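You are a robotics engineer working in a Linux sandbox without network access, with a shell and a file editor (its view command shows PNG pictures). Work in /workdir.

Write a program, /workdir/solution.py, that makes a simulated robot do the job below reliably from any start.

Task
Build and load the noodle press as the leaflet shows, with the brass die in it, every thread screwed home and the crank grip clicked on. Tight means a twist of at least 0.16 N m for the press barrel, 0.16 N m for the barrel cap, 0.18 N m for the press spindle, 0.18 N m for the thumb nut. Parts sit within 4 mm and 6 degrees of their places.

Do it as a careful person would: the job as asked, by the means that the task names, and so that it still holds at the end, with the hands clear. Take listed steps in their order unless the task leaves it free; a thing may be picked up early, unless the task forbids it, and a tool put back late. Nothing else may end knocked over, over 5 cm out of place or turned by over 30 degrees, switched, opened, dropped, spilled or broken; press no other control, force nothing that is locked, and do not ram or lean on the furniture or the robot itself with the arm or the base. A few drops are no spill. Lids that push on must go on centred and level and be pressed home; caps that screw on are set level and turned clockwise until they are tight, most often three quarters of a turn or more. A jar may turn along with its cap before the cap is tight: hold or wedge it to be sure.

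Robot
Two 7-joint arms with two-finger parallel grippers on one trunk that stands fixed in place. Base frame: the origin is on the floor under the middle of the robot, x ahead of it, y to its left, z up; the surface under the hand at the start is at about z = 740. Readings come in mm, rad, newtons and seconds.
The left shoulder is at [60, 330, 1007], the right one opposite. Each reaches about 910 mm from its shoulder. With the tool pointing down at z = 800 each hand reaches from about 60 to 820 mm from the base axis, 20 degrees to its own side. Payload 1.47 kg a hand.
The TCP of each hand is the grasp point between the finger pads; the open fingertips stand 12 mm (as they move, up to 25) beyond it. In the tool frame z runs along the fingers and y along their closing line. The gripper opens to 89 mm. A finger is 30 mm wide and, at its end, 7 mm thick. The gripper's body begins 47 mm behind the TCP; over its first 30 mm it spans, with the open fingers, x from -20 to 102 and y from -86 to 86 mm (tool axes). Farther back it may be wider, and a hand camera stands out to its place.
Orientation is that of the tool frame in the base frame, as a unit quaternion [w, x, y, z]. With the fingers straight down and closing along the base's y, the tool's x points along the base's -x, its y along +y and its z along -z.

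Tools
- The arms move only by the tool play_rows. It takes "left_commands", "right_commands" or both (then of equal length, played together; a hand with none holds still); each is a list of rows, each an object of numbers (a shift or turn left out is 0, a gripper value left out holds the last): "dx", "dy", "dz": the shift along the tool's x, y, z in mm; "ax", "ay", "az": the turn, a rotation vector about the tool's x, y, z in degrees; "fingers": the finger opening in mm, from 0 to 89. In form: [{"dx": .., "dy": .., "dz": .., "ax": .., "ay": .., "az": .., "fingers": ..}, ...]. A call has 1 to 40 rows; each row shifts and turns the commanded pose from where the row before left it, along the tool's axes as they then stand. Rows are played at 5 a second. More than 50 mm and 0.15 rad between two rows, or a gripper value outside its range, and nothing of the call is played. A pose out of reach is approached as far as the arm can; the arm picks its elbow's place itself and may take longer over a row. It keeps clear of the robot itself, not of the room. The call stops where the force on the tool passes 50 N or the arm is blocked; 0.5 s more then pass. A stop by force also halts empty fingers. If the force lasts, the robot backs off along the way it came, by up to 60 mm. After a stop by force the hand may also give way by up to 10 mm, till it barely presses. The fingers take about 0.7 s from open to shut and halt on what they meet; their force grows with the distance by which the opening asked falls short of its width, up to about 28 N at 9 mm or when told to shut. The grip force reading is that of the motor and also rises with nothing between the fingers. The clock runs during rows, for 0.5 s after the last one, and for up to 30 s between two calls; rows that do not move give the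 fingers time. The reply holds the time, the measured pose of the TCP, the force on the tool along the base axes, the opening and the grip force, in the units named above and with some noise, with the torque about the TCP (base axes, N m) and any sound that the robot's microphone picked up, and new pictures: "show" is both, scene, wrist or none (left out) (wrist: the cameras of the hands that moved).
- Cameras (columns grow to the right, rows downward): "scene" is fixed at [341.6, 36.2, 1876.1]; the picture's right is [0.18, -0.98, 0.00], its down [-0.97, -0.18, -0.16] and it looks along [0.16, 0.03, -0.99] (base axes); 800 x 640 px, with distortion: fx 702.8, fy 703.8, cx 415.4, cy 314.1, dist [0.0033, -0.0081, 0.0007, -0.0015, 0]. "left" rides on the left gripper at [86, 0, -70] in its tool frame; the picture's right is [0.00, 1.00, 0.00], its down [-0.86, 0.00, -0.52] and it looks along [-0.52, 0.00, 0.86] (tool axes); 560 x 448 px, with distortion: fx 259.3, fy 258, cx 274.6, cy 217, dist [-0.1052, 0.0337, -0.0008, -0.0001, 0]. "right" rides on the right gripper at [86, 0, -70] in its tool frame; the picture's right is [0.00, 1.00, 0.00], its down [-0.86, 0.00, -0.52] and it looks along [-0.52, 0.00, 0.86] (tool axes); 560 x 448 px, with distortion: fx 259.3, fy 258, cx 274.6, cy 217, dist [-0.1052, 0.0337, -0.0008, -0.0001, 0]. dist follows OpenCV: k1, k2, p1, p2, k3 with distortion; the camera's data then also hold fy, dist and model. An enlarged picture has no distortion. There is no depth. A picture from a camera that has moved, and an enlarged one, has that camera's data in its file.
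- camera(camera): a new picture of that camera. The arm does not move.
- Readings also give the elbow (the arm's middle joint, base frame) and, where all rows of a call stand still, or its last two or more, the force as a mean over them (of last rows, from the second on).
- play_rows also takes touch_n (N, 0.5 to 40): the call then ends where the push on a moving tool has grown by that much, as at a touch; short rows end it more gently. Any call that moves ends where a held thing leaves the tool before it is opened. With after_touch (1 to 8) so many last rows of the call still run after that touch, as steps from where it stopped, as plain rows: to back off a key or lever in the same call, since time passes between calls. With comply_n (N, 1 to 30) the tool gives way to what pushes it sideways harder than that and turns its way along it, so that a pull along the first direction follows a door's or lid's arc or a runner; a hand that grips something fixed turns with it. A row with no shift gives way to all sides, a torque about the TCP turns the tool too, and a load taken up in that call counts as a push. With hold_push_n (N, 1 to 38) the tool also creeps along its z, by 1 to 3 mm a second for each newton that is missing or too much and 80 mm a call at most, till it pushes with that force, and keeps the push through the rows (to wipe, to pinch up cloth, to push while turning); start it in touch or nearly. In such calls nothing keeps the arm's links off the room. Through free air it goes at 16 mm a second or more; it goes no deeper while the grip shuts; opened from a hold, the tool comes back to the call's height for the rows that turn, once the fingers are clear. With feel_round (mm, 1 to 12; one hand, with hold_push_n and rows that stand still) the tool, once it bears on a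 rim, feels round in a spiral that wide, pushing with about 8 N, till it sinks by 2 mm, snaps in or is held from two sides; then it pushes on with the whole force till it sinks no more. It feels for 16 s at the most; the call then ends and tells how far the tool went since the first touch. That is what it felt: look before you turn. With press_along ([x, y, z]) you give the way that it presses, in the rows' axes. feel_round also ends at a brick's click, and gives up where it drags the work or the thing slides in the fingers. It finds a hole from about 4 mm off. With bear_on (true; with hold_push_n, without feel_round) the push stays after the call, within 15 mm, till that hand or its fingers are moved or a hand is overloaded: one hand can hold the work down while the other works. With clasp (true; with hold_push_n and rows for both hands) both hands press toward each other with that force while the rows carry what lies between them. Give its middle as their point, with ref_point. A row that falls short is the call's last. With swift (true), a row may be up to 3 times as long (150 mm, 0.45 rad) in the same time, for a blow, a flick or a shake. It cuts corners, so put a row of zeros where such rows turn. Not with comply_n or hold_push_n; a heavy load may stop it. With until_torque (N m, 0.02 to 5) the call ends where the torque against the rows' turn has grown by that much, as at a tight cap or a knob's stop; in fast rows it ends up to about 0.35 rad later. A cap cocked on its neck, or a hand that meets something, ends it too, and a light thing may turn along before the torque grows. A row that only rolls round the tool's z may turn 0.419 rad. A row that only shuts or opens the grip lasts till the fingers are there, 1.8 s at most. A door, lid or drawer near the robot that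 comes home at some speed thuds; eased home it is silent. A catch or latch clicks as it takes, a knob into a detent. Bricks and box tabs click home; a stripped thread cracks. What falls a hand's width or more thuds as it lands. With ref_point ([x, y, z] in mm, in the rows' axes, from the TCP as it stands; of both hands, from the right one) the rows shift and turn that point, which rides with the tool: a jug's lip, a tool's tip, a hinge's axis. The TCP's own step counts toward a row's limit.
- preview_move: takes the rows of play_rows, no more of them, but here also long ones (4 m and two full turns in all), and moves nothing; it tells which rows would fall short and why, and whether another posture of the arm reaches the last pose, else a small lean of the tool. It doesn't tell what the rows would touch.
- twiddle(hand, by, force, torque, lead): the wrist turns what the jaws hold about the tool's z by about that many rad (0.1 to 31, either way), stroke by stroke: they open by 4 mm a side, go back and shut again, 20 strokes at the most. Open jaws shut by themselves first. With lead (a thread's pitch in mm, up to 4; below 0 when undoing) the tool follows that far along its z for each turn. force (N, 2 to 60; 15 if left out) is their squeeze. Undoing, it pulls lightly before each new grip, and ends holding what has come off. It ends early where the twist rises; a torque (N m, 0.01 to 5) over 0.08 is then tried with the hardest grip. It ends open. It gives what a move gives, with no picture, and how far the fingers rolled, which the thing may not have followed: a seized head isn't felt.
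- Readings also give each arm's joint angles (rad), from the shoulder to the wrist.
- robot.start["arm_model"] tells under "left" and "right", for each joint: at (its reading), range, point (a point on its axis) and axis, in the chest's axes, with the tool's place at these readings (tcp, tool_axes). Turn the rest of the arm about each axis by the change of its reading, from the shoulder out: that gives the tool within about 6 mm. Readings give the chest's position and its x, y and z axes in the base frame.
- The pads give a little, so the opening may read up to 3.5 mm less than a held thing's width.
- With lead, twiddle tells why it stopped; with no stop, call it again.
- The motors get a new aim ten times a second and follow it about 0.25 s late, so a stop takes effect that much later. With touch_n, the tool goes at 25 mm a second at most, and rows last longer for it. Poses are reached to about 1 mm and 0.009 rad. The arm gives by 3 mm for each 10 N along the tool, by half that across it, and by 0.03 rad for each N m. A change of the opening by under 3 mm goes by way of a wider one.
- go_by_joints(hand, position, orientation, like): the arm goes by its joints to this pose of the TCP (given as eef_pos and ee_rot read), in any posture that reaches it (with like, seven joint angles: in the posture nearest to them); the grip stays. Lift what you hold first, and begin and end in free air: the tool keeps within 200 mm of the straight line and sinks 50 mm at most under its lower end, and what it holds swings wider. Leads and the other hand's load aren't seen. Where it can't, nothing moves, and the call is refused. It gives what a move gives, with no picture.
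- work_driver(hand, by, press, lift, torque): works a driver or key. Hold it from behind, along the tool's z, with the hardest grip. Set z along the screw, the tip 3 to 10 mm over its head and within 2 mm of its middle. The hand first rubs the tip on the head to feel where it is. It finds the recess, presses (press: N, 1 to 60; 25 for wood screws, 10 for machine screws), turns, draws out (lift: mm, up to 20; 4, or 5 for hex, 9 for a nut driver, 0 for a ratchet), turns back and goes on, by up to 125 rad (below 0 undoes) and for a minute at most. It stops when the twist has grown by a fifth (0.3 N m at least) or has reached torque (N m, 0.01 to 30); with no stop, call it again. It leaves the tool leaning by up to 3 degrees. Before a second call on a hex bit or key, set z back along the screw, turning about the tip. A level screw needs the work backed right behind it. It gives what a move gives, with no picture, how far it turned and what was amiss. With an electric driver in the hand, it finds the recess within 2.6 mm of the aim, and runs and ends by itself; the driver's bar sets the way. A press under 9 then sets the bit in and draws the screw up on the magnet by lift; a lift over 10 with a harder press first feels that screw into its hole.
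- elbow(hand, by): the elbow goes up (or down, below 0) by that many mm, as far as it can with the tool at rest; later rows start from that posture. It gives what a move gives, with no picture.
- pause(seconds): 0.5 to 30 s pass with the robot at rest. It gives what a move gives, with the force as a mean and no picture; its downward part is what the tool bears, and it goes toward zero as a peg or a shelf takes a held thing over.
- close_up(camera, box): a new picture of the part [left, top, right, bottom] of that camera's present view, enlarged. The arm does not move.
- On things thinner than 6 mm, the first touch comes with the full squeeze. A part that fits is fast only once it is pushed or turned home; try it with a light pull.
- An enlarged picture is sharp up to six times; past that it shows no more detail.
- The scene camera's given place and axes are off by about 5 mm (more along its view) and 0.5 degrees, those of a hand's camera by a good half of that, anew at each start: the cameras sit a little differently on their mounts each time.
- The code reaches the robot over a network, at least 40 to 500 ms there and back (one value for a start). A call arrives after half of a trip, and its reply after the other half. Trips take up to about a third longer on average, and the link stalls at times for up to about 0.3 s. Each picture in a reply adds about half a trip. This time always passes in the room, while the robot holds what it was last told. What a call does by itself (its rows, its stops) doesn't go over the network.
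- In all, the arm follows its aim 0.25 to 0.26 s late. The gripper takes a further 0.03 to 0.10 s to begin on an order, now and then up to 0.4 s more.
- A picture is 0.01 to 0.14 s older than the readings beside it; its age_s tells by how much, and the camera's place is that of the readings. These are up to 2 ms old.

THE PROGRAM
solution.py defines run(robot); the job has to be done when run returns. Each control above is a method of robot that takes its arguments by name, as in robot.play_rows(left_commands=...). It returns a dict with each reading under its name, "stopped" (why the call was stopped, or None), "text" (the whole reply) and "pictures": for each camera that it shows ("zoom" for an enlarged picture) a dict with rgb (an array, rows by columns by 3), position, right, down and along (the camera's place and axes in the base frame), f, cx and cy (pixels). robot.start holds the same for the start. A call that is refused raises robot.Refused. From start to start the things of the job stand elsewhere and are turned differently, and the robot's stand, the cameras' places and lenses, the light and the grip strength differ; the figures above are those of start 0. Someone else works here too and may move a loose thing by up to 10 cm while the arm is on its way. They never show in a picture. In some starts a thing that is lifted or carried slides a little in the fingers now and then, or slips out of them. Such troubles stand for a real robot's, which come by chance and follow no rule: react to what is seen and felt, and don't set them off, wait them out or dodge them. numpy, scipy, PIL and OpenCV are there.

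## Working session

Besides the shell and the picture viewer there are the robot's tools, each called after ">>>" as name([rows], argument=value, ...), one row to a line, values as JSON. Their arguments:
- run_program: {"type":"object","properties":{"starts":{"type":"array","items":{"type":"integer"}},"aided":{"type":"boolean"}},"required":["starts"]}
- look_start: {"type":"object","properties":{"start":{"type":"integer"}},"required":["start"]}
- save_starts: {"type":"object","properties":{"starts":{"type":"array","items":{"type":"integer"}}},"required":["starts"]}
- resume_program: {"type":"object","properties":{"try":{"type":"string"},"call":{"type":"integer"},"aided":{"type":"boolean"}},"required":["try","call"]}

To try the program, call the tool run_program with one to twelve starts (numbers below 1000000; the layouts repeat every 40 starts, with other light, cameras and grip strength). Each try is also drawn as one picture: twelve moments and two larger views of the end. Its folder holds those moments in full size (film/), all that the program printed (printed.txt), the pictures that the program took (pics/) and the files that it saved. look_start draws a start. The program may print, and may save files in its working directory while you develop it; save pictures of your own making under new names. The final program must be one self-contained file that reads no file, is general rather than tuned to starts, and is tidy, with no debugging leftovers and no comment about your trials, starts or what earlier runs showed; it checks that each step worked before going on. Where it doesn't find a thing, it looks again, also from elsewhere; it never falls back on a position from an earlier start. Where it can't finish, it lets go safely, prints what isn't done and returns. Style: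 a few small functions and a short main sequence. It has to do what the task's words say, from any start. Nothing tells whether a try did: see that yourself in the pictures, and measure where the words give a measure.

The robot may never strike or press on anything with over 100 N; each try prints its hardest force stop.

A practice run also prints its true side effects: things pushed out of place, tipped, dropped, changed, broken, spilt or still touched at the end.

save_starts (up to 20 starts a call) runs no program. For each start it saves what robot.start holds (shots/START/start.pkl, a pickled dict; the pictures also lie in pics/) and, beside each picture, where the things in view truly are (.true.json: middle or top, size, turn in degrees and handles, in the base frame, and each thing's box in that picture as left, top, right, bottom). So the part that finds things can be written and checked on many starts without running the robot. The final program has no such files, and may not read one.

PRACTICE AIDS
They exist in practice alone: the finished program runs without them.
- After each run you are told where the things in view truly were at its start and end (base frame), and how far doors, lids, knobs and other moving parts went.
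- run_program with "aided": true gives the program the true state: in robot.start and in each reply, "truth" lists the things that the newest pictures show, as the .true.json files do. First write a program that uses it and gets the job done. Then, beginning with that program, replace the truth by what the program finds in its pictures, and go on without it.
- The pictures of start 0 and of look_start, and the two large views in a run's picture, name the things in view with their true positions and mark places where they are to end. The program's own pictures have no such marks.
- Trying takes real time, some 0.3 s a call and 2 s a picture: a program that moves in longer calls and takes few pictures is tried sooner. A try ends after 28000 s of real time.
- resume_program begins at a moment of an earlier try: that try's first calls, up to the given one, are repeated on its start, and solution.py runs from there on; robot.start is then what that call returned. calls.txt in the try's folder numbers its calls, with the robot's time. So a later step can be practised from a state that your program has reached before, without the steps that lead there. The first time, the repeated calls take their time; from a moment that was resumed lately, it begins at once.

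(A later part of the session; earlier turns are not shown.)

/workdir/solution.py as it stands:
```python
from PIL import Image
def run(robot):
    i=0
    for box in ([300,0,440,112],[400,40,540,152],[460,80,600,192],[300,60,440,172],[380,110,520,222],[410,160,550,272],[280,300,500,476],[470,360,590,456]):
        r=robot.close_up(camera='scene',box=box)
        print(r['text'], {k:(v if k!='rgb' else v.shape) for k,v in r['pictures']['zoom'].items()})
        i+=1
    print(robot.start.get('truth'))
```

View /tmp/m0.png

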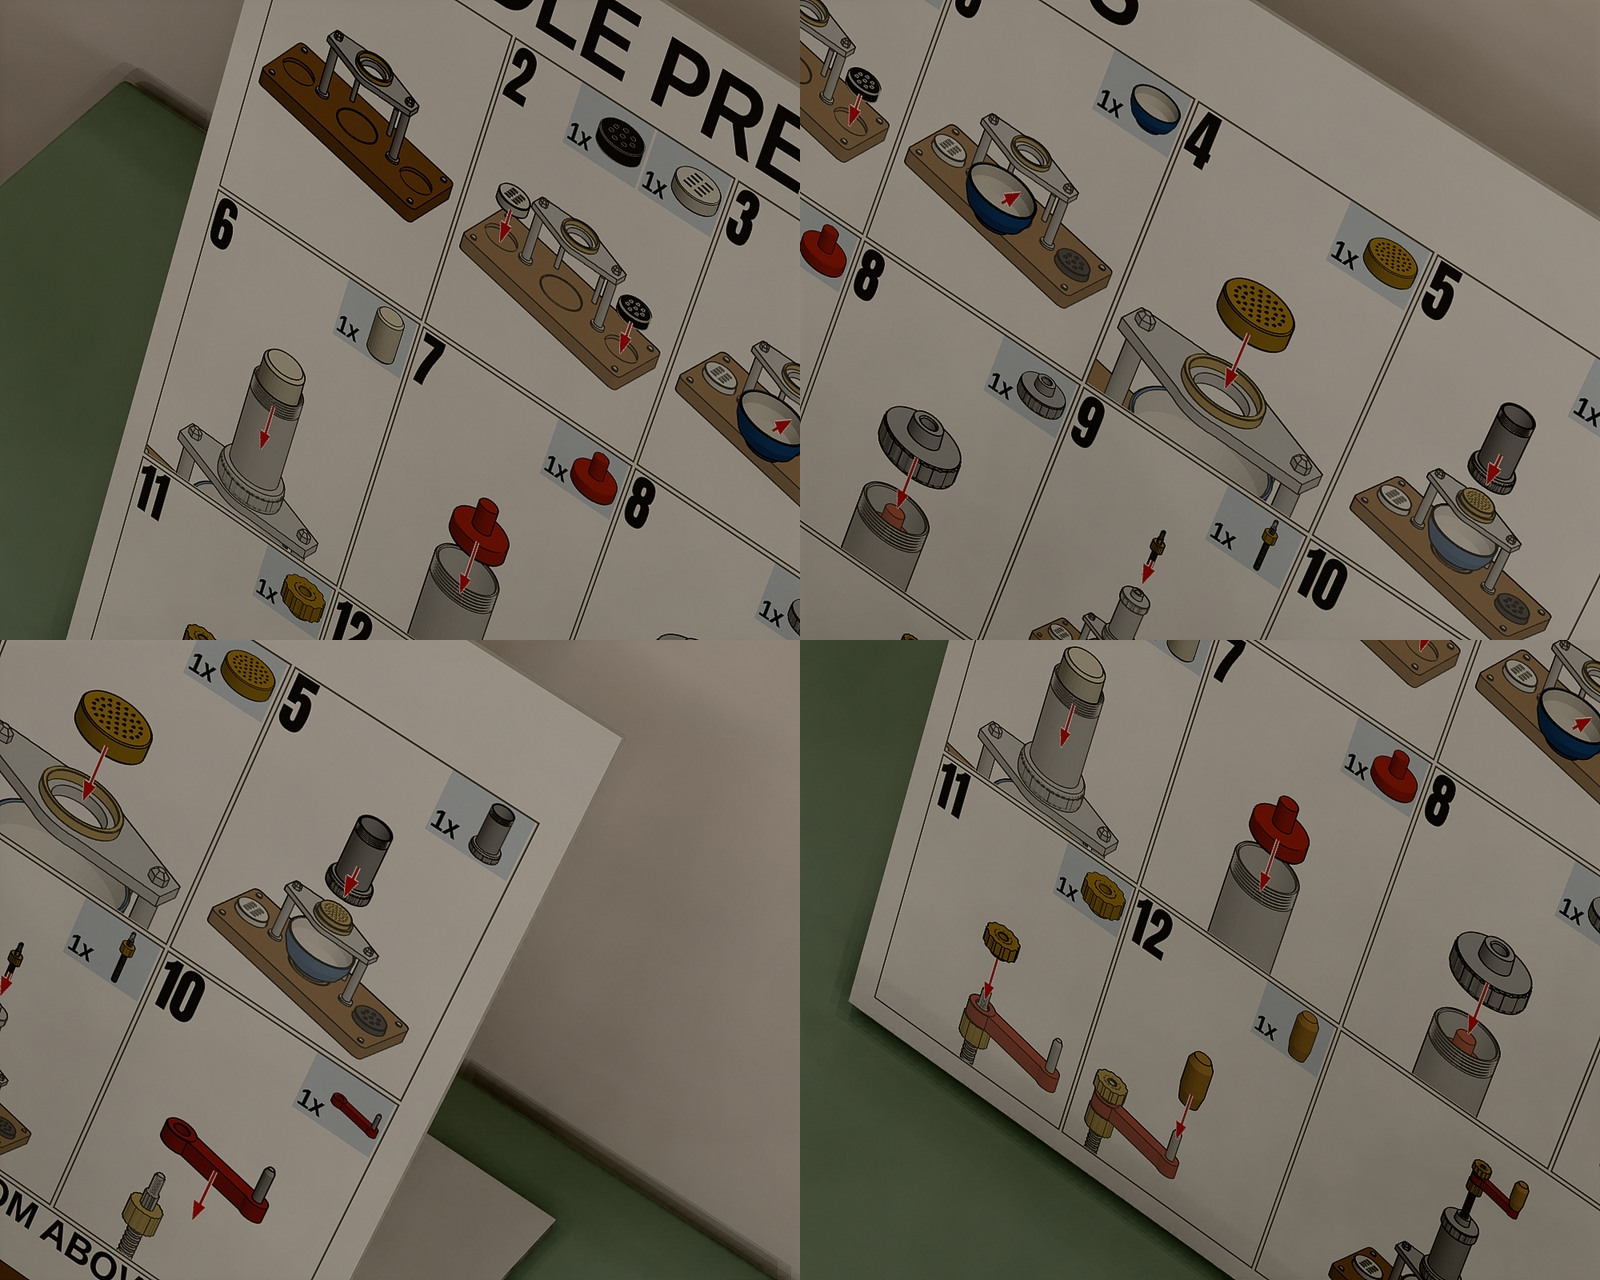

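View /tmp/m4.png

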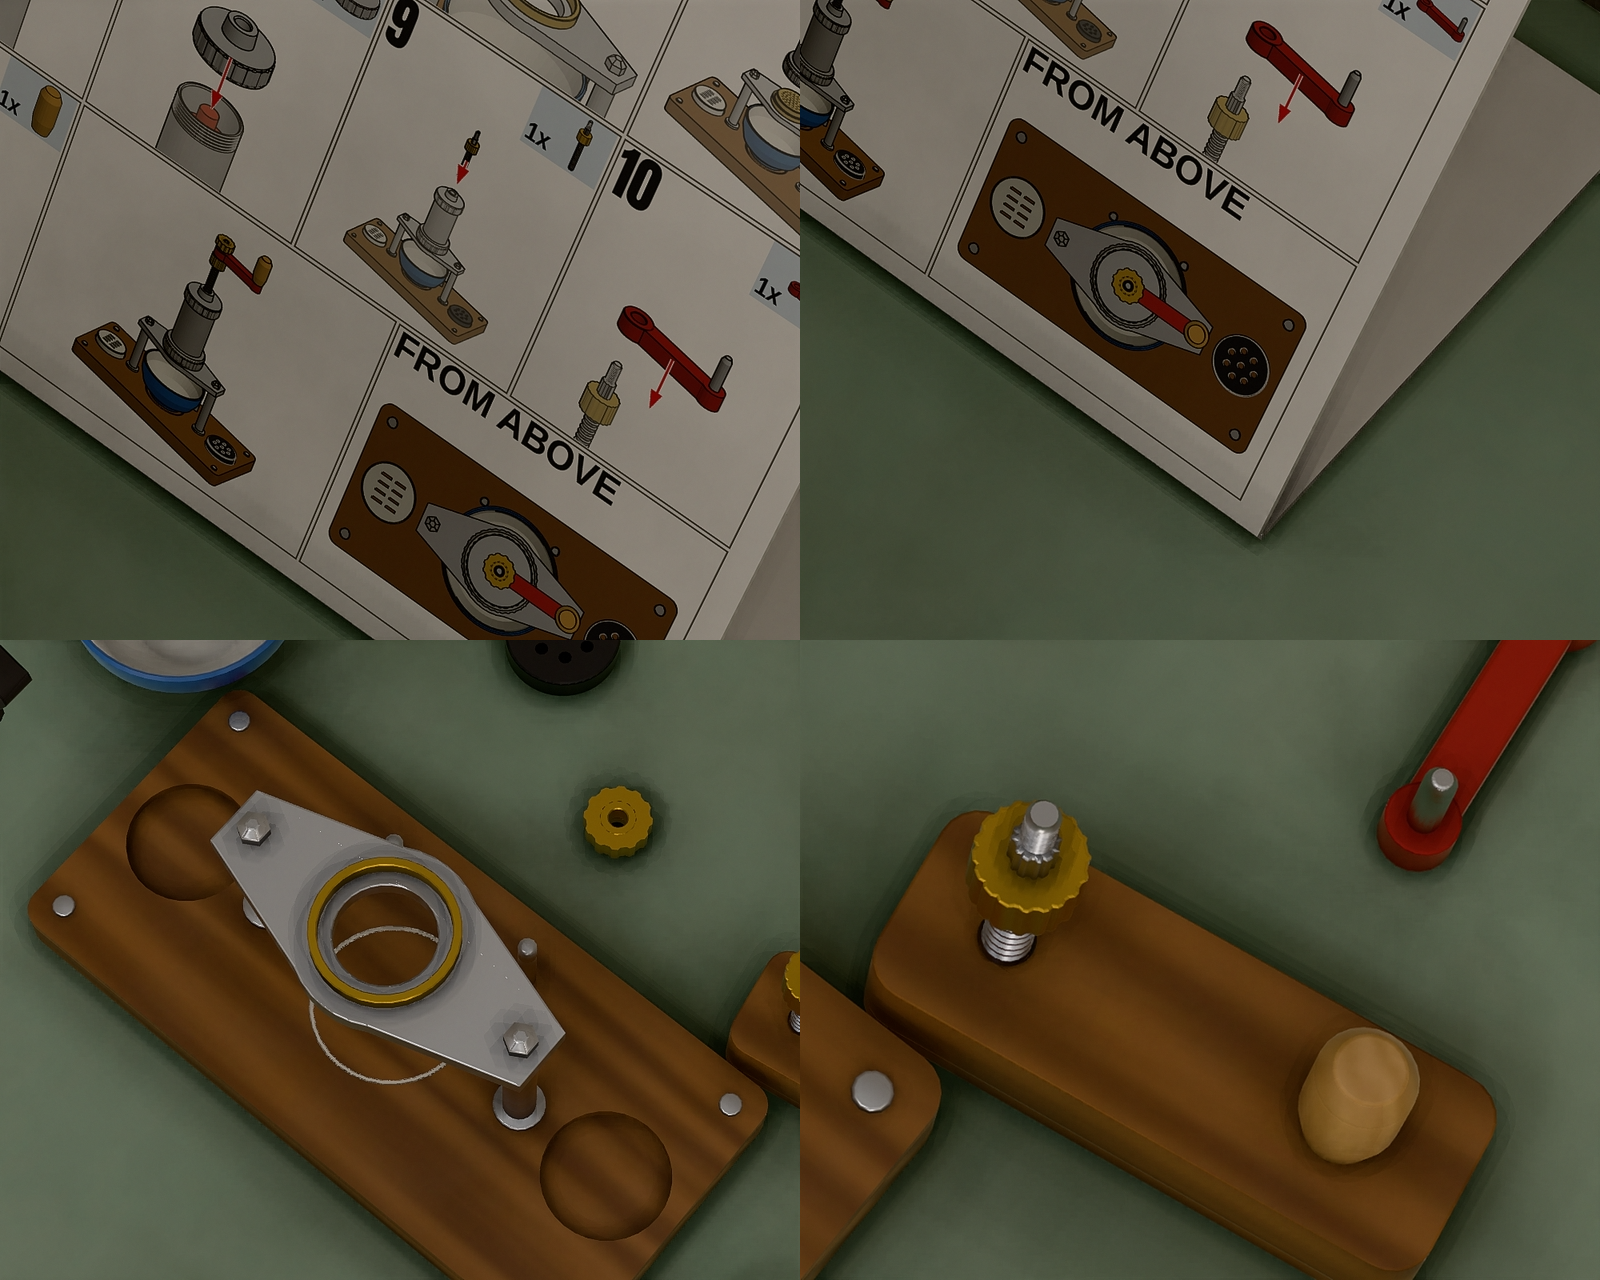

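View /workdir/runs/002_start7/film.png

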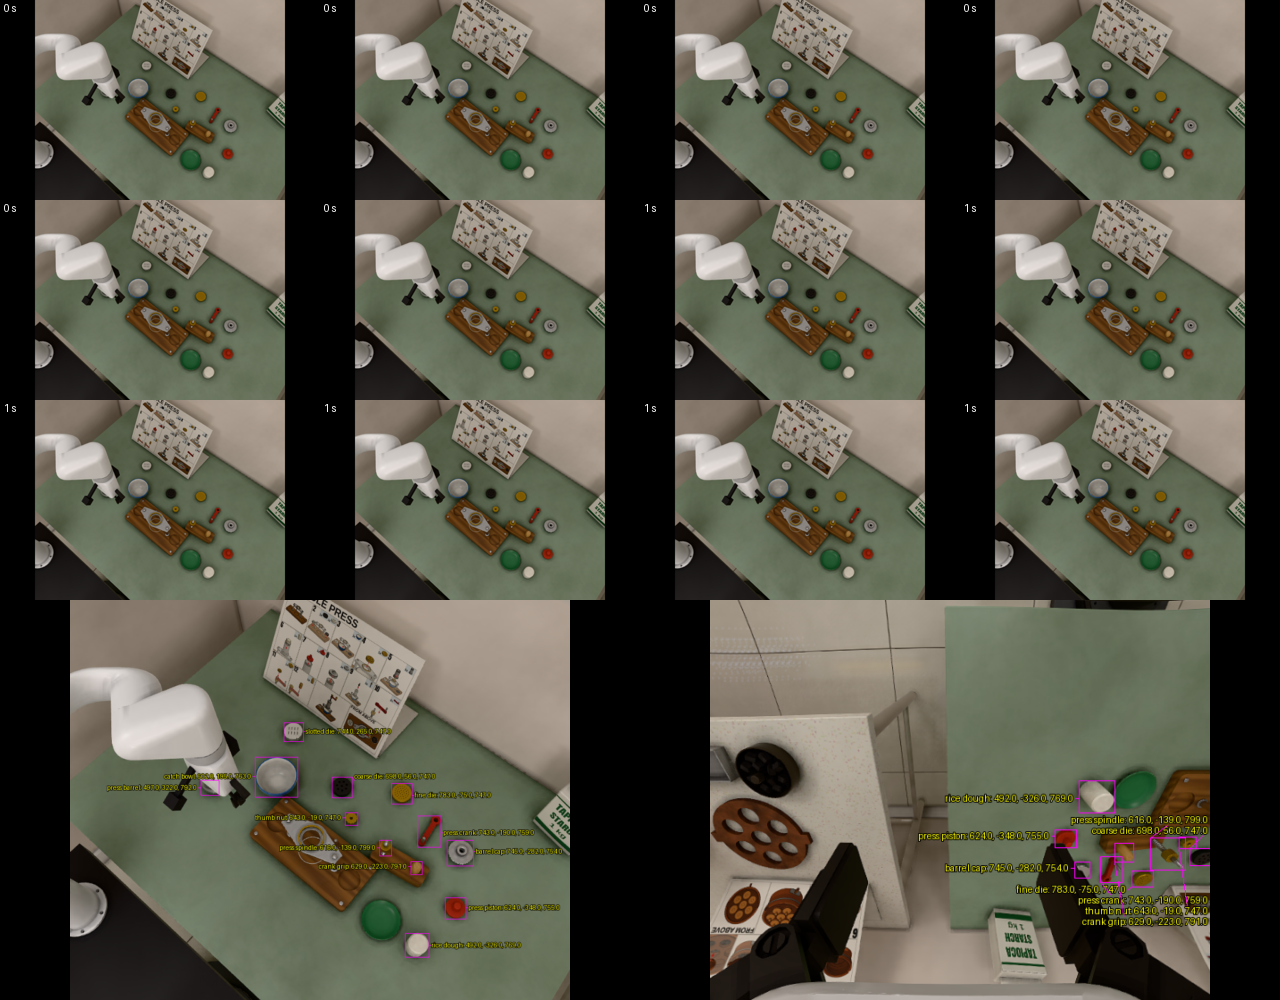

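```bash
cd /workdir && python3 - <<'E'
import pickle,numpy as np,json
np.set_printoptions(precision=2,suppress=True,linewidth=200)
for s in range(20):
    d=pickle.load(open(f'shots/{s}/start.pkl','rb'))
    p=d['pictures']
    print(s,d['chest position'],d['left_eef_pos'],d['right_eef_pos'],d['left_ee_rot'],d['right_ee_rot'],d['arm_model']['left']['point'][0],d['left_joint angles'][6],d['right_joint angles'][6],p['scene']['position'],p['scene']['f'],p['left']['f'],p['right']['f'])
E
python3 -c "
from PIL import Image
ims=[Image.open(f'/workdir/shots/{i}/pics/000_scene.png').resize((533,427)) for i in range(8,20)]
m=Image.new('RGB',(2132,1281))
for j in range(12): m.paste(ims[j],((j%4)*533,(j//4)*427))
m.save('/tmp/m.png')"
```

```text
0 [-0.0, 0.1, 1006.9] [342.5, 189.8, 1132.3] [442.2, -136.1, 1045.9] [0.0, 0.0, 1.0, 0.0] [0.0, 0.0, 1.0, 0.0] [60.0, 330.0, 0.0] -2.41 -2.587 [ 341.6   36.2 1876.1] 702.8 259.3 259.3
1 [0.1, 0.1, 1006.9] [355.0, 165.6, 1126.4] [441.6, -138.8, 1038.7] [0.0, 0.0, 1.0, 0.0] [0.0, 0.0, 1.0, 0.0] [60.0, 330.0, 0.0] -2.414 -2.477 [ 293.5 -249.6 1862.8] 620.2 259.3 259.3
2 [0.1, 0.1, 1007.0] [430.7, 169.4, 1073.3] [352.3, -170.7, 1105.1] [0.0, 0.0, 1.0, 0.0] [0.0, 0.0, 1.0, 0.0] [60.0, 330.0, 0.0] -2.676 -2.423 [ 338.4  -78.8 1941.9] 624.2 259.3 259.3
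3 [0.1, -0.1, 1007.0] [359.2, 156.1, 1101.0] [396.9, -237.7, 1037.2] [0.0, 0.0, 1.0, 0.0] [0.001, 0.001, 1.0, 0.0] [60.0, 330.0, 0.0] -2.477 -2.412 [ 223.6 -280.2 1880.3] 676.0 259.3 259.3
4 [-0.1, 0.1, 1007.1] [348.9, 177.6, 1112.1] [431.8, -167.2, 1052.6] [0.0, 0.0, 1.0, 0.0] [0.001, 0.001, 1.0, 0.0] [60.0, 330.0, 0.0] -2.428 -2.429 [ 306.5  371.3 1892.5] 611.4 259.3 259.3
5 [-0.0, 0.2, 1007.0] [462.0, 243.4, 1046.0] [353.8, -167.8, 1125.2] [0.0, 0.0, 1.0, 0.0] [0.0, 0.0, 1.0, 0.0] [60.0, 330.0, 0.0] -2.665 -2.403 [ 283.5 -280.2 1820. ] 595.6 259.3 259.3
6 [-0.1, -0.0, 1007.0] [318.4, 37.3, 1136.4] [380.2, -263.5, 1096.7] [0.0, 0.0, 1.0, 0.0] [0.0, 0.0, 1.0, 0.0] [60.0, 330.0, 0.0] -2.314 -2.429 [ 225.1 -298.1 1915. ] 710.9 259.3 259.3
7 [0.1, 0.1, 1007.0] [436.0, 155.5, 1041.8] [346.1, -610.0, 1085.1] [0.0, 0.0, 1.0, 0.0] [0.0, 0.0, 1.0, 0.0] [60.0, 330.0, 0.0] -2.463 2.375 [ 238.7 -284.6 1930.7] 802.6 259.3 259.3
8 [0.1, -0.1, 1006.9] [361.9, 149.6, 1134.3] [369.9, -129.1, 1125.7] [0.0, 0.0, 1.0, 0.0] [0.0, 0.0, 1.0, 0.0] [60.0, 330.0, 0.0] -2.428 -2.442 [  90.4 -373.5 2213.4] 881.0 259.3 259.3
9 [0.0, -0.0, 1007.1] [361.5, 289.3, 1114.5] [474.1, -123.0, 1055.8] [0.0, 0.0, 1.0, 0.0] [0.0, 0.0, 1.0, 0.0] [60.0, 330.0, 0.0] -2.334 -2.681 [ 347.5   60.3 1881.2] 742.0 259.3 259.3
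10 [-0.1, 0.2, 1007.1] [428.2, 175.6, 1049.9] [404.6, -224.3, 1078.2] [0.0, 0.0, 1.0, 0.0] [0.0, 0.0, 1.0, 0.0] [60.0, 330.0, 0.0] -2.681 -2.428 [ -58.4 -678.  2071.5] 881.0 259.3 259.3
11 [-0.1, 0.0, 1007.1] [400.3, 232.1, 1051.6] [458.7, -61.3, 1042.4] [0.0, 0.0, 1.0, 0.0] [0.0, 0.0, 1.0, 0.0] [60.0, 330.0, 0.0] -2.623 -2.548 [  96.5  458.7 2219.7] 877.4 259.3 259.3
12 [0.1, 0.2, 1007.0] [425.8, 181.1, 1073.6] [378.9, -98.7, 1134.9] [0.0, 0.0, 1.0, 0.0] [0.0, 0.0, 1.0, 0.0] [60.0, 330.0, 0.0] -2.599 -2.471 [ 463.9 -297.3 1797. ] 629.7 259.3 259.3
13 [0.0, 0.0, 1007.0] [349.0, 177.5, 1126.5] [369.8, -128.9, 1099.6] [0.0, 0.0, 1.0, 0.0] [0.0, 0.0, 1.0, 0.0] [60.0, 330.0, 0.0] -2.41 -2.438 [ 104.3 -102.9 2254.4] 881.0 259.3 259.3
14 [0.1, 0.0, 1006.9] [411.6, 211.3, 1038.8] [435.9, -155.7, 1057.7] [0.0, 0.0, 1.0, 0.0] [0.001, 0.0, 1.0, 0.0] [60.0, 330.0, 0.0] -2.639 -2.506 [ 323.1  191.2 1926.6] 513.3 259.3 259.3
15 [-0.1, -0.2, 1006.9] [366.3, 138.4, 1105.2] [424.3, -185.3, 1064.3] [0.0, 0.0, 1.0, 0.0] [0.001, 0.001, 1.0, 0.0] [60.0, 330.0, 0.0] -2.426 -2.428 [ 293.5 -145.8 1872.5] 730.8 259.3 259.3
16 [0.1, -0.0, 1007.0] [412.0, 210.5, 1030.1] [418.5, -197.2, 1029.8] [0.0, 0.0, 1.0, 0.0] [0.0, 0.0, 1.0, 0.0] [60.0, 330.0, 0.0] -2.716 -2.421 [ 249.1 -189.1 1844.3] 757.8 259.3 259.3
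17 [0.1, 0.0, 1007.0] [382.6, 260.4, 1128.3] [379.8, -570.7, 1127.2] [0.001, 0.0, 1.0, 0.0] [0.0, 0.0, 1.0, 0.0] [60.0, 330.0, 0.0] -2.34 2.457 [ 335.2  -18.7 1967. ] 846.6 259.3 259.3
18 [0.0, 0.1, 1007.0] [379.0, 99.0, 1096.5] [363.3, -145.6, 1116.5] [0.0, 0.0, 1.0, 0.0] [0.0, 0.0, 1.0, 0.0] [60.0, 330.0, 0.0] -2.457 -2.426 [ 365.3 -170.8 1972.8] 737.5 259.3 259.3
19 [-0.0, 0.0, 1007.1] [375.9, 109.7, 1128.8] [421.1, -253.1, 1057.5] [0.0, 0.0, 1.0, 0.0] [0.0, 0.0, 1.0, 0.0] [60.0, 330.0, 0.0] -2.468 -2.33 [ 344.9 -719.9 1705.8] 621.8 259.3 259.3
```

View /tmp/m.png

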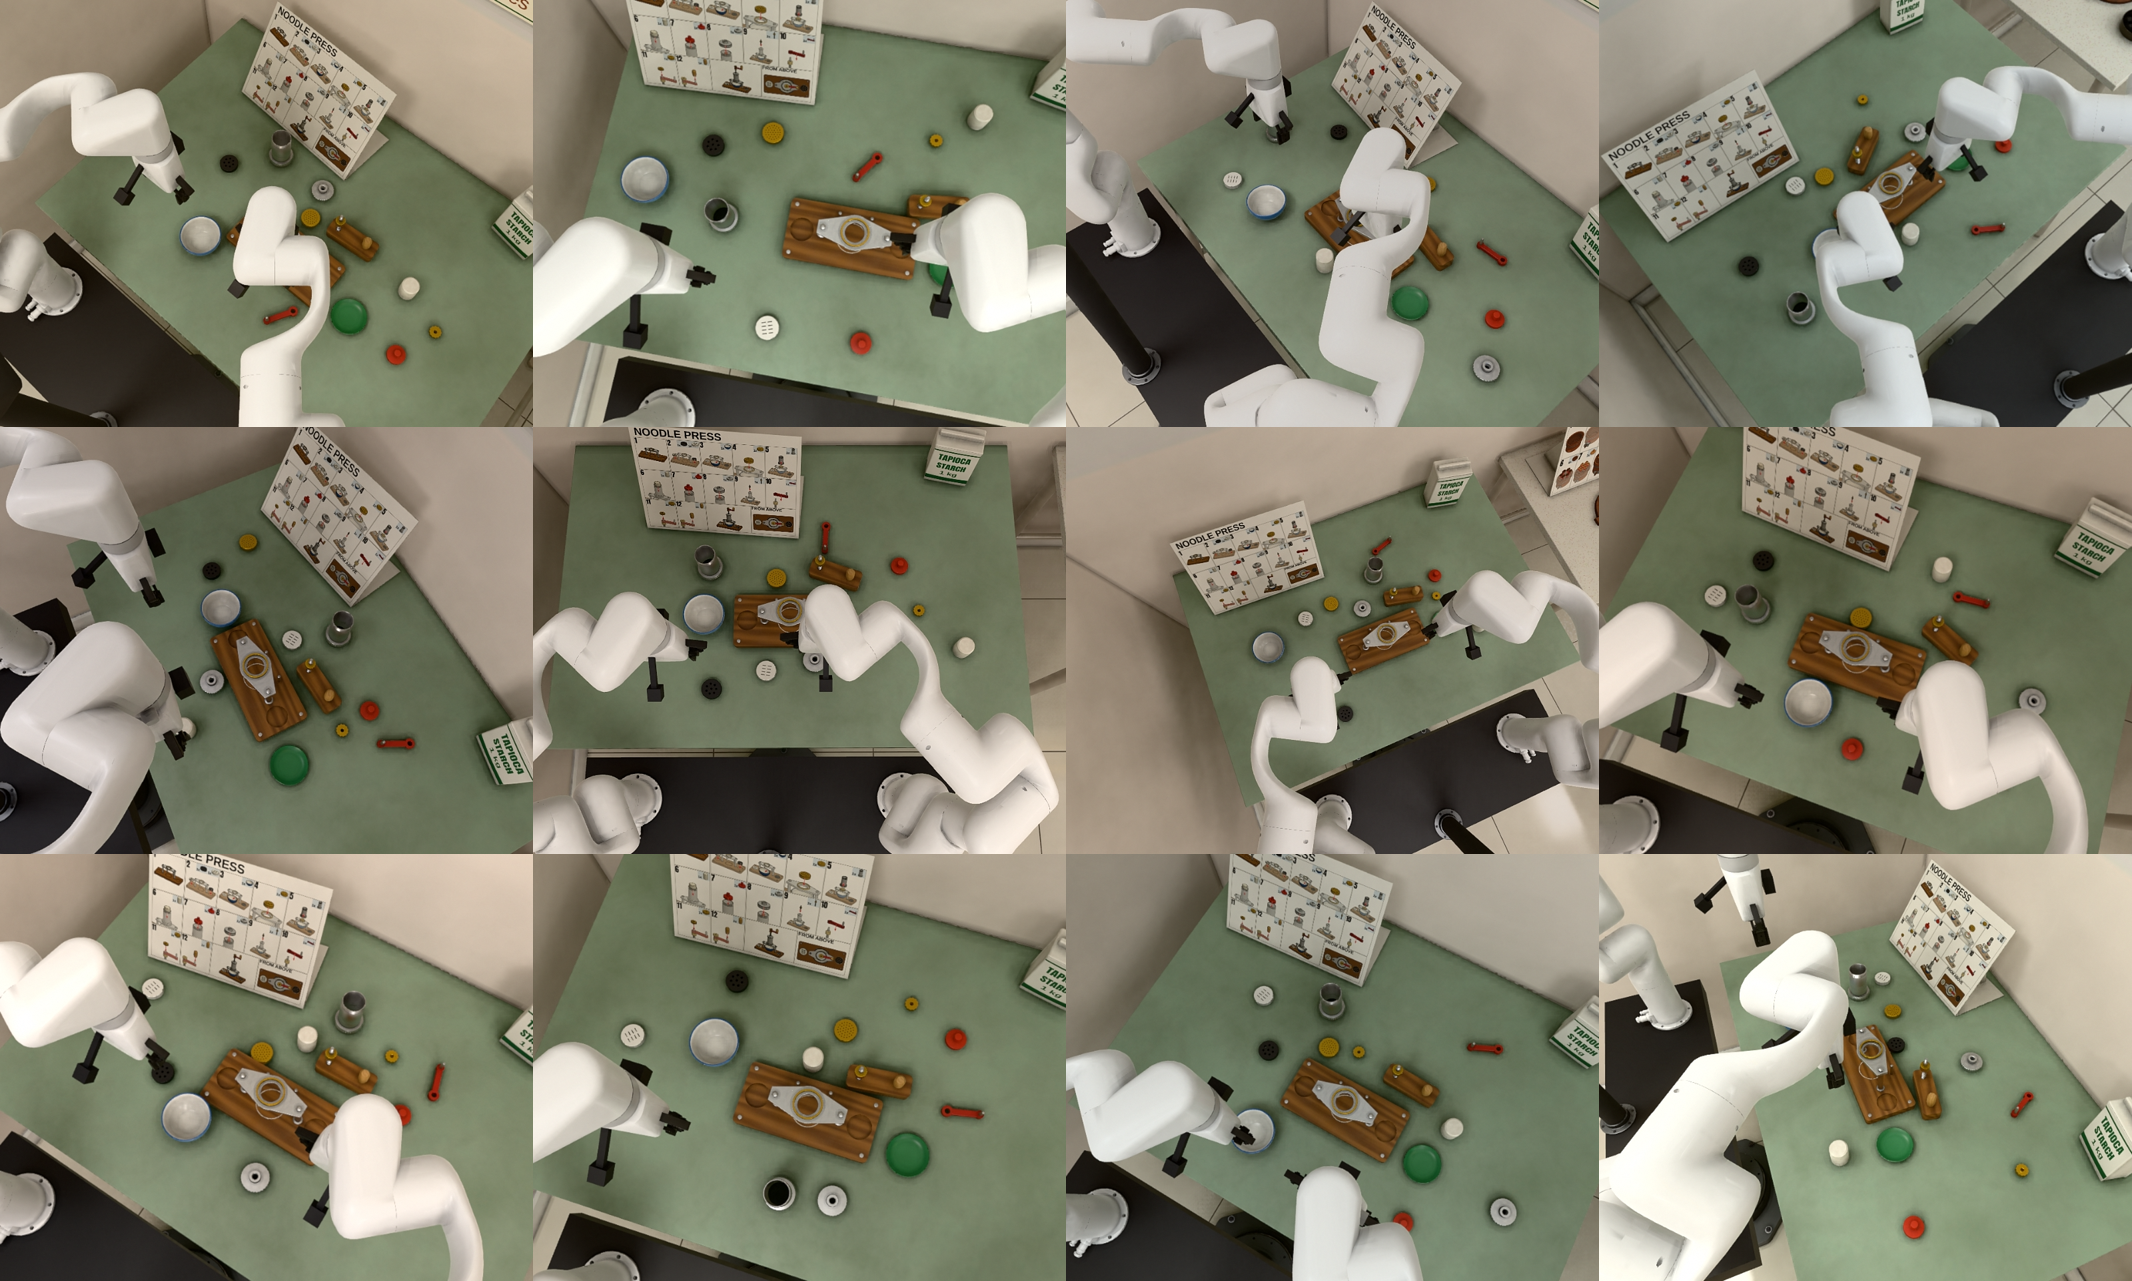

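```bash
mkdir -p /workdir/dev && cd /workdir/dev && cat > explib.py <<'E'
import numpy as np, cv2, pickle, math
from scipy.spatial.transform import Rotation as Rot
np.set_printoptions(precision=2,suppress=True,linewidth=200)
def q2R(q): return Rot.from_quat([q[1],q[2],q[3],q[0]]).as_matrix()
def R2q(R):
    q=Rot.from_matrix(R).as_quat(); return [float(q[3]),float(q[0]),float(q[1]),float(q[2])]
def down(yaw,tilt=0):
    c,s=np.cos(np.radians(yaw)),np.sin(np.radians(yaw))
    R=np.array([[c,s,0],[s,-c,0],[0,0,-1.]])
    return R@Rot.from_euler('y',tilt,degrees=True).as_matrix()
class H:
    def __init__(s,robot,side):
        s.robot=robot;s.side=side;s.r=robot.start
    @property
    def p(s): return np.array(s.r[s.side+'_eef_pos'])
    @property
    def R(s): return q2R(s.r[s.side+'_ee_rot'])
    def play(s,rows,**k):
        s.r=s.robot.play_rows(**{s.side+'_commands':rows},**k); return s.r
    def rows(s,p,R,step=40,turn=0.14,n=None):
        p0,R0=s.p,s.R
        w=Rot.from_matrix(R0.T@R).as_rotvec()
        n=n or max(1,int(np.ceil(max(np.linalg.norm(p-p0)/step,np.linalg.norm(w)/turn))))
        out=[]
        for i in range(n):
            Ri=R0@Rot.from_rotvec(w*i/n).as_matrix()
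            d=Ri.T@(np.array(p)-p0)/n
            out.append(dict(zip(('dx','dy','dz','ax','ay','az'),map(float,[*d,*np.degrees(w/n)]))))
        return out
    def go(s,p,R=None,step=40,**k):
        R=s.R if R is None else R
        p=np.array(p,float)
        s.play(s.rows(p,R,step),**k)
        print(s.side,'go',p,'err',s.p-p,np.degrees(Rot.from_matrix(R.T@s.R).as_rotvec()),s.r['stopped'],'J',s.r[s.side+'_joint angles'],'t',s.r['time'])
        return s.r
    def jump(s,p,R,like=None):
        k={} if like is None else {'like':like}
        s.r=s.robot.go_by_joints(hand=s.side,position=[float(x) for x in p],orientation=R2q(R),**k)
        print(s.side,'jump',p,'err',s.p-p,np.degrees(Rot.from_matrix(R.T@s.R).as_rotvec()),s.r['stopped'],'J',s.r[s.side+'_joint angles'],'t',s.r['time'])
    def grip(s,w):
        s.play([{'fingers':w}]); print('grip',w,s.r[s.side+'_opening'],s.r[s.side+'_grasp_force'],s.r['time'])
def project(pic,P):
    d=np.atleast_2d(P)-pic['position']
    z=d@pic['along'];x=d@pic['right']/z;y=d@pic['down']/z
    if 'dist' in pic:
        k1,k2,p1,p2,k3=pic['dist'];r2=x*x+y*y;g=1+k1*r2+k2*r2*r2+k3*r2**3
        x,y=x*g+2*p1*x*y+p2*(r2+2*x*x),y*g+p1*(r2+2*y*y)+2*p2*x*y
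    return np.c_[pic['f']*x+pic['cx'],pic.get('fy',pic['f'])*y+pic['cy']]
LOG=[]
def shot(h,tag,P=None,rad=None):
    r=h.robot.camera(camera=h.side); pic=r['pictures'][h.side]
    LOG.append((tag,h.side,h.p,h.R,pic))
    if P is not None:
        u=project(pic,P)[0]; s=rad*pic['f']/((np.array(P)-pic['position'])@pic['along'])
        box=[int(max(0,u[0]-s*1.25)),int(max(0,u[1]-s)),int(min(560,u[0]+s*1.25)),int(min(448,u[1]+s))]
        z=h.robot.close_up(camera=h.side,box=box)
        LOG.append((tag+'_z',h.side,h.p,h.R,z['pictures']['zoom']))
def save(): pickle.dump(LOG,open('log.pkl','wb'))
E
cat > e1.py <<'E'
def run(robot):
    L,Rr=H(robot,'left'),H(robot,'right')
    r=L.play([{'dz':-20}]); print(r['text']); print(list(r.keys()))
    L.jump([330,450,1100],down(0))
    Rr.jump([330,-450,1100],down(0))
    r=robot.camera(camera='scene'); print(r['text'], list(r.keys())); LOG.append(('scene','scene',None,None,r['pictures']['scene']))
    # drift test
    for i in range(4):
        L.play([{}]); print(L.p)
    L.go([330,150,900],down(-30))
    for w in (89,70,52,30,10,0):
        L.grip(w)
        L.go([330,150,775],down(-30))
        r=L.play([{'dz':2}]*16,touch_n=3)
        print('touch',w,L.p,r['stopped'],r['left_ft_force'],r['left_opening'])
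        if w==89: print(r['text'])
        L.play([{},{},{}]); print('   still',L.p,L.r['left_ft_force'])
        L.go([330,150,790],down(-30))
    L.go([400,100,950],down(0))
    # right camera looks at the left gripper from the side
    R=np.array([[0,0,1.],[1,0,0],[0,1,0]]).T
    R=np.array([[0,0,1],[1,0,0],[0,1,0.]]).T
    R=down(90,59)
    Rr.jump([400,-100,940],R)
    for w in (89,52,25,0):
        L.grip(w)
        shot(Rr,f'side{w}',[430,100,1000],110)
    L.go([400,100,950],down(90))
    for w in (89,52,25,0):
        L.grip(w)
        shot(Rr,f'front{w}',[400,100,1000],110)
    save()
E
cat explib.py e1.py > ../solution.py
```

```text
(no output)
```

>>> run_program(starts=[7])

```text
start 7: the program ran to its end; ended at 70 s after 66 calls; force stops 1, the hardest at 50 N; side effects: none; picture: runs/003_start7/film.png
truly, at the start (base frame, mm): catch bowl middle [602.0, 195.0, 763.0], turned 3.0 degrees; fine die middle [783.0, -75.0, 747.0], turned -128.0 degrees; slotted die middle [744.0, 265.0, 747.0], turned 37.0 degrees; coarse die middle [698.0, 56.0, 747.0], turned 171.0 degrees; rice dough middle [492.0, -326.0, 769.0], turned -157.0 degrees; press piston middle [624.0, -348.0, 755.0], turned 65.0 degrees; press crank middle [743.0, -190.0, 759.0], turned -174.0 degrees; press barrel middle [497.0, 322.0, 792.0], turned -131.0 degrees; barrel cap middle [745.0, -282.0, 754.0], turned -83.0 degrees; press spindle middle [616.0, -139.0, 799.0], turned -81.0 degrees; thumb nut middle [643.0, -19.0, 747.0], turned -117.0 degrees; crank grip middle [629.0, -223.0, 791.0], turned -81.0 degrees
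truly, at the end (base frame, mm): catch bowl middle [602.0, 195.0, 763.0], turned 3.0 degrees; fine die middle [783.0, -75.0, 747.0], turned -128.0 degrees; slotted die middle [744.0, 265.0, 747.0], turned 37.0 degrees; coarse die middle [698.0, 56.0, 747.0], turned 171.0 degrees; rice dough middle [492.0, -326.0, 769.0], turned -157.0 degrees; press piston middle [624.0, -348.0, 755.0], turned 65.0 degrees; press crank middle [743.0, -190.0, 759.0], turned -174.0 degrees; press barrel middle [497.0, 322.0, 792.0], turned -131.0 degrees; barrel cap middle [745.0, -282.0, 754.0], turned -83.0 degrees; press spindle middle [616.0, -139.0, 799.0], turned -81.0 degrees; thumb nut middle [643.0, -19.0, 747.0], turned -117.0 degrees; crank grip middle [629.0, -223.0, 791.0], turned -81.0 degrees; dough saucer middle [490.0, -230.0, 747.0], turned -90.0 degrees; spindle rack middle [623.0, -183.0, 761.0], turned -81.0 degrees
 by as much as was asked; the commanded pose now lies on the row's line, as far along as the tool got [-0.7, 0.4, -0.6] 52.0
   still [330.3 149.9 762.6] [-0.6, -0.4, 0.9]
left go [330. 150. 790.] err [-1.5 -0.1  0.5] [ 0.03  0.11 -0.34] None J [-0.339, -0.192, 0.991, 2.761, 0.335, 0.51, -0.169] t 34.3
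grip 30 29.7 0.0 35.4
left go [330. 150. 775.] err [ 0.4 -0.7 -0.2] [0.   0.   0.13] None J [-0.419, -0.093, 1.047, 2.765, 0.194, 0.431, -0.075] t 36.4
touch 30 [331.7 150.  764.7] stopped in row 7 (left hand): the force on the tool changed by as much as was asked; the commanded pose now lies on the row's line, as far along as the tool got [-0.5, 0.0, 2.1] 29.7
   still [331.6 150.1 764.7] [0.8, 0.1, -0.4]
left go [330. 150. 790.] err [-0.1  0.8 -0.1] [ 0.03  0.11 -0.45] None J [-0.368, -0.192, 1.018, 2.758, 0.34, 0.508, -0.176] t 40.3
grip 10 10.2 0.0 41.3
left go [330. 150. 775.] err [ 0.  -0.4  0.4] [0.   0.   0.13] None J [-0.438, -0.105, 1.073, 2.766, 0.22, 0.435, -0.094] t 42.1
touch 10 [328.7 149.9 765.1] stopped in row 7 (left hand): the force on the tool passed its limit at 50 N (the readings are from after the stop); the commanded pose is now the measured one [0.4, -0.3, 0.0] 10.2
   still [328.8 149.7 765.1] [0.4, 0.2, -0.8]
left go [330. 150. 790.] err [ 0.2  1.8 -1.1] [-0.05  0.25  0.13] None J [-0.387, -0.194, 1.035, 2.761, 0.349, 0.503, -0.194] t 45.9
grip 0 0.0 22.7 46.9
left go [330. 150. 775.] err [ 0.4 -0.6  1.4] [ 0.13 -0.39 -0.45] None J [-0.468, -0.108, 1.101, 2.758, 0.22, 0.449, -0.084] t 47.6
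touch 0 [330.4 147.8 764.3] stopped in row 8 (left hand): the force on the tool changed by as much as was asked; the commanded pose now lies on the row's line, as far along as the tool got [-0.5, -1.0, 1.7] 0.0
   still [330.1 148.5 764.3] [0.2, -0.1, -0.1]
left go [330. 150. 790.] err [-0.3  0.  -0.9] [-0.05  0.25  0.38] None J [-0.415, -0.202, 1.072, 2.758, 0.372, 0.508, -0.211] t 51.8
left go [400. 100. 950.] err [2.1 2.4 1.6] [-0.11 -0.34 -0.23] None J [-0.539, -0.36, 1.033, 2.26, 0.351, 1.101, 0.304] t 53.4
right jump [400, -100, 940] err [ 0.   0.2 -0.5] [ 0.1  -0.03  0.15] None J [1.62, -1.279, -1.503, 2.674, -0.543, 0.506, -0.997] t 55.8
grip 89 88.9 0.1 57.2
grip 52 52.1 0.0 58.6
grip 25 24.9 0.1 59.8
grip 0 0.0 23.0 61.0
left go [400. 100. 950.] err [-0.6 -2.2 -1.5] [-0.   -0.16 -0.32] None J [-0.819, -0.648, 1.223, 2.243, 0.648, 1.229, 1.655] t 64.2
grip 89 88.9 0.0 65.5
grip 52 51.9 0.1 67.0
grip 25 25.0 0.1 68.2
grip 0 0.0 22.6 69.6
```

```bash
cd /workdir && head -c 5500 runs/003_start7/printed.txt; ls runs/003_start7; cat > dev/mont.py <<'E'
import sys,pickle,numpy as np,cv2
def mont(ims,cols=2,size=None,out='/tmp/m.png'):
    size=size or (ims[0].shape[1],ims[0].shape[0])
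    rows=(len(ims)+cols-1)//cols
    m=np.zeros((rows*size[1],cols*size[0],3),np.uint8)
    for j,im in enumerate(ims):
        m[(j//cols)*size[1]:(j//cols+1)*size[1],(j%cols)*size[0]:(j%cols+1)*size[0]]=cv2.resize(np.ascontiguousarray(im),size,interpolation=cv2.INTER_AREA)
    cv2.imwrite(out,m[...,::-1])
E
cd dev; python3 -c "
from mont import *
L=pickle.load(open('../runs/003_start7/log.pkl','rb'))
print([(l[0],l[4]['rgb'].shape) for l in L])
mont([l[4]['rgb'] for l in L if l[0] in('side89','side89_z','side0_z','front89_z','front52_z','front0_z')],3,(560,448))"
```

```text
time: 0.8
left_eef_pos: [436.4, 156.4, 1061.4]
left_ee_rot: [0.0, 0.0, 1.0, 0.0]
left_ft_force: [-0.3, -0.2, -1.0]
left_ft_torque: [0.03, 0.0, 0.0]
left_opening: 89.1
left_grasp_force: 0.0
left_joint angles: [1.445, -0.363, -0.852, 1.993, -0.274, 1.4, -2.468]
left_elbow: [89.3, 405.1, 1294.4]
right_eef_pos: [346.2, -610.1, 1085.1]
right_ee_rot: [0.0, 0.0, 1.0, 0.0]
right_ft_force: [0.8, 0.0, -0.6]
right_ft_torque: [-0.02, 0.0, 0.01]
right_opening: 88.7
right_grasp_force: 0.1
right_joint angles: [-0.733, -0.264, -0.035, 1.976, -0.009, 1.429, 2.375]
right_elbow: [39.0, -310.9, 1305.4]
left joints allow a turn about the tool's z of: [1.222, -5.76]
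chest position: [0.1, 0.1, 1007.0]
chest axes: [[1.0, 0.0, 0.0], [0.0, 1.0, 0.0], [0.0, 0.0, 1.0]]
['stopped', 'text', 'time', 'left_eef_pos', 'left_ee_rot', 'left_ft_force', 'left_ft_torque', 'left_opening', 'left_grasp_force', 'left_joint angles', 'left_elbow', 'right_eef_pos', 'right_ee_rot', 'right_ft_force', 'right_ft_torque', 'right_opening', 'right_grasp_force', 'right_joint angles', 'right_elbow', "left joints allow a turn about the tool's z of", 'chest position', 'chest axes', 'pictures']
left jump [330, 450, 1100] err [-0.1  0.2 -0.2] [0.34 0.11 0.  ] None J [-0.52, -0.614, 0.072, 2.206, 0.037, 1.546, -0.463] t 3.8
right jump [330, -450, 1100] err [-0.1  0.3 -0.5] [ 0.   -0.11 -0.23] None J [1.103, -1.157, -0.707, 2.126, -0.698, 1.962, 0.459] t 6.8
taken ['stopped', 'text', 'taken', 'pictures']
[ 329.9  450.1 1099.7]
[ 330.   450.1 1099.7]
[ 330.   450.1 1099.7]
[ 329.9  450.1 1099.7]
left go [330. 150. 900.] err [ 0.6 -2.   4. ] [-0.27  0.31 -0.09] None J [-0.126, -0.536, 0.689, 2.621, 0.408, 0.984, -0.264] t 13.3
grip 89 89.1 0.0 14.9
left go [330. 150. 775.] err [ 0.7  1.9 -1.3] [-0.06 -0.22 -0.2 ] None J [-0.311, -0.077, 0.923, 2.768, 0.145, 0.426, -0.042] t 16.3
touch 89 [330.5 150.9 752.3] stopped in row 13 (left hand): the force on the tool changed by as much as was asked; the commanded pose now lies on the row's line, as far along as the tool got [-0.5, 0.0, 1.4] 89.1
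time: 19.5
left_eef_pos: [330.5, 150.9, 752.3]
left_ee_rot: [0.0, 0.966, -0.258, 0.0]
left_ft_force: [-0.5, 0.0, 1.4]
left_ft_torque: [-0.03, 0.04, 0.0]
left_opening: 89.1
left_grasp_force: 0.1
left_joint angles: [-0.342, 0.065, 0.894, 2.77, -0.152, 0.337, 0.173]
left_elbow: [122.1, 310.4, 1297.9]
right_eef_pos: [329.7, -449.9, 1099.8]
right_ee_rot: [0.0, 1.0, 0.0, 0.0]
right_ft_force: [-0.3, 0.8, 1.0]
right_ft_torque: [-0.04, -0.01, -0.01]
right_opening: 88.7
right_grasp_force: 0.1
right_joint angles: [1.1, -1.155, -0.705, 2.126, -0.696, 1.962, 0.461]
right_elbow: [-23.2, -570.5, 1163.6]
left joints allow a turn about the tool's z of: [3.84, -2.967]
chest position: [0.1, 0.1, 1007.0]
chest axes: [[1.0, 0.0, 0.0], [0.0, 1.0, 0.0], [0.0, 0.0, 1.0]]
stopped in row 13 (left hand): the force on the tool changed by as much as was asked; the commanded pose now lies on the row's line, as far along as the tool got
   still [330.4 151.  752.3] [-0.5, -0.3, 0.1]
left go [330. 150. 790.] err [-0.2 -0.8 -0.9] [0.   0.   0.27] None J [-0.3, -0.168, 0.944, 2.758, 0.286, 0.499, -0.145] t 21.5
grip 70 69.8 0.0 22.6
left go [330. 150. 775.] err [0.1 0.9 0.5] [ 0.   0.  -0.2] None J [-0.353, -0.093, 0.976, 2.768, 0.183, 0.431, -0.068] t 23.5
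touch 70 [330.  152.6 758.7] stopped in row 11 (left hand): the force on the tool changed by as much as was asked; the commanded pose now lies on the row's line, as far along as the tool got [-1.0, -0.9, 2.5] 69.8
   still [330.  152.6 758.7] [-0.9, -0.1, 1.2]
left go [330. 150. 790.] err [-0.2 -1.2  0.1] [-0.11  0.03  0.27] None J [-0.325, -0.176, 0.972, 2.756, 0.305, 0.506, -0.157] t 28.2
grip 52 52.0 0.1 29.4
left go [330. 150. 775.] err [ 0.5  0.1 -0.3] [ 0.   0.  -0.2] None J [-0.391, -0.089, 1.016, 2.765, 0.183, 0.431, -0.065] t 30.2
touch 52 [330.3 149.7 762.7] stopped in row 8 (left hand): the force on the tool changed by as much as was asked; the commanded pose now lies on the row's line, as far along as the tool got [-0.7, 0.4, -0.6] 52.0
   still [330.3 149.9 762.6] [-0.6, -0.4, 0.9]
left go [330. 150. 790.] err [-1.5 -0.1  0.5] [ 0.03  0.11 -0.34] None J [-0.339, -0.192, 0.991, 2.761, 0.335, 0.51, -0.169] t 34.3
grip 30 29.7 0.0 35.4
left go [330. 150. 775.] err [ 0.4 -0.7 -0.2] [0.   0.   0.13] None J [-0.419, -0.093, 1.047, 2.765, 0.194, 0.431, -0.075] t 36.4
touch 30 [331.7 150.  764.7] stopped in row 7 (left hand): the force on the tool changed by as much as was asked; the commanded pose now lies on the row's line, as far along as the tool got [-0.5, 0.0, 2.1] 29.7
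   still [331.6 150.1 764.7] [0.8, 0.1, -0.4]
left go [330. 150. 790.] err [-0.1  0.8 -0.1] [ 0.03  0.11 -0.45] None J [-0.368, -0.192, 1.018, 2.758, 0.34, 0.508, -0.176] t 40.3
grip 10 10.2 0.0 41.3
left go [330. 150. 775.] err [ 0.  -0.4  0.4] [0.   0.   0.13] None J [-0.438, -0.105, 1.073, 2.766, 0.22, 0.435, -0.094] t 42.1
touch 10 [328.7 149.9 765.1] stopped in row 7 (left hand): the force on the tool passed its limit at 50 N (the readings are from after the stop); the commanded pose is now the measured one [0.4, -0.3, 0.0] 10.2
   still [328.8 149.7 765.1] [0.4, 0.2, -0.8]
left go [330. 150. 790.] err [ 0.2  1.8 -1.1] [-0.05  0.25  0.13] None J [-0.387, -0.194, 1.035, 2.761, 0.349, 0.503, -0.194] t 45.9
grip 0 0.0 22.7 46.9
left go [330. 150. 775.] err [ 0.4 -0.6  1.4] [ 0.13 -0.39 -0.45] None J [-0.468, -0.108, 1.101, 2.758, 0.22, 0.449, -0.084] t 47.6
touch 0 [330.4 147.8calls.txt
film
film.png
log.pkl
pics
printed.txt
solution.py
[('scene', (640, 800, 3)), ('side89', (448, 560, 3)), ('side89_z', (445, 560, 3)), ('side52', (448, 560, 3)), ('side52_z', (445, 560, 3)), ('side25', (448, 560, 3)), ('side25_z', (445, 560, 3)), ('side0', (448, 560, 3)), ('side0_z', (445, 560, 3)), ('front89', (448, 560, 3)), ('front89_z', (445, 560, 3)), ('front52', (448, 560, 3)), ('front52_z', (445, 560, 3)), ('front25', (448, 560, 3)), ('front25_z', (445, 560, 3)), ('front0', (448, 560, 3)), ('front0_z', (445, 560, 3))]
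```

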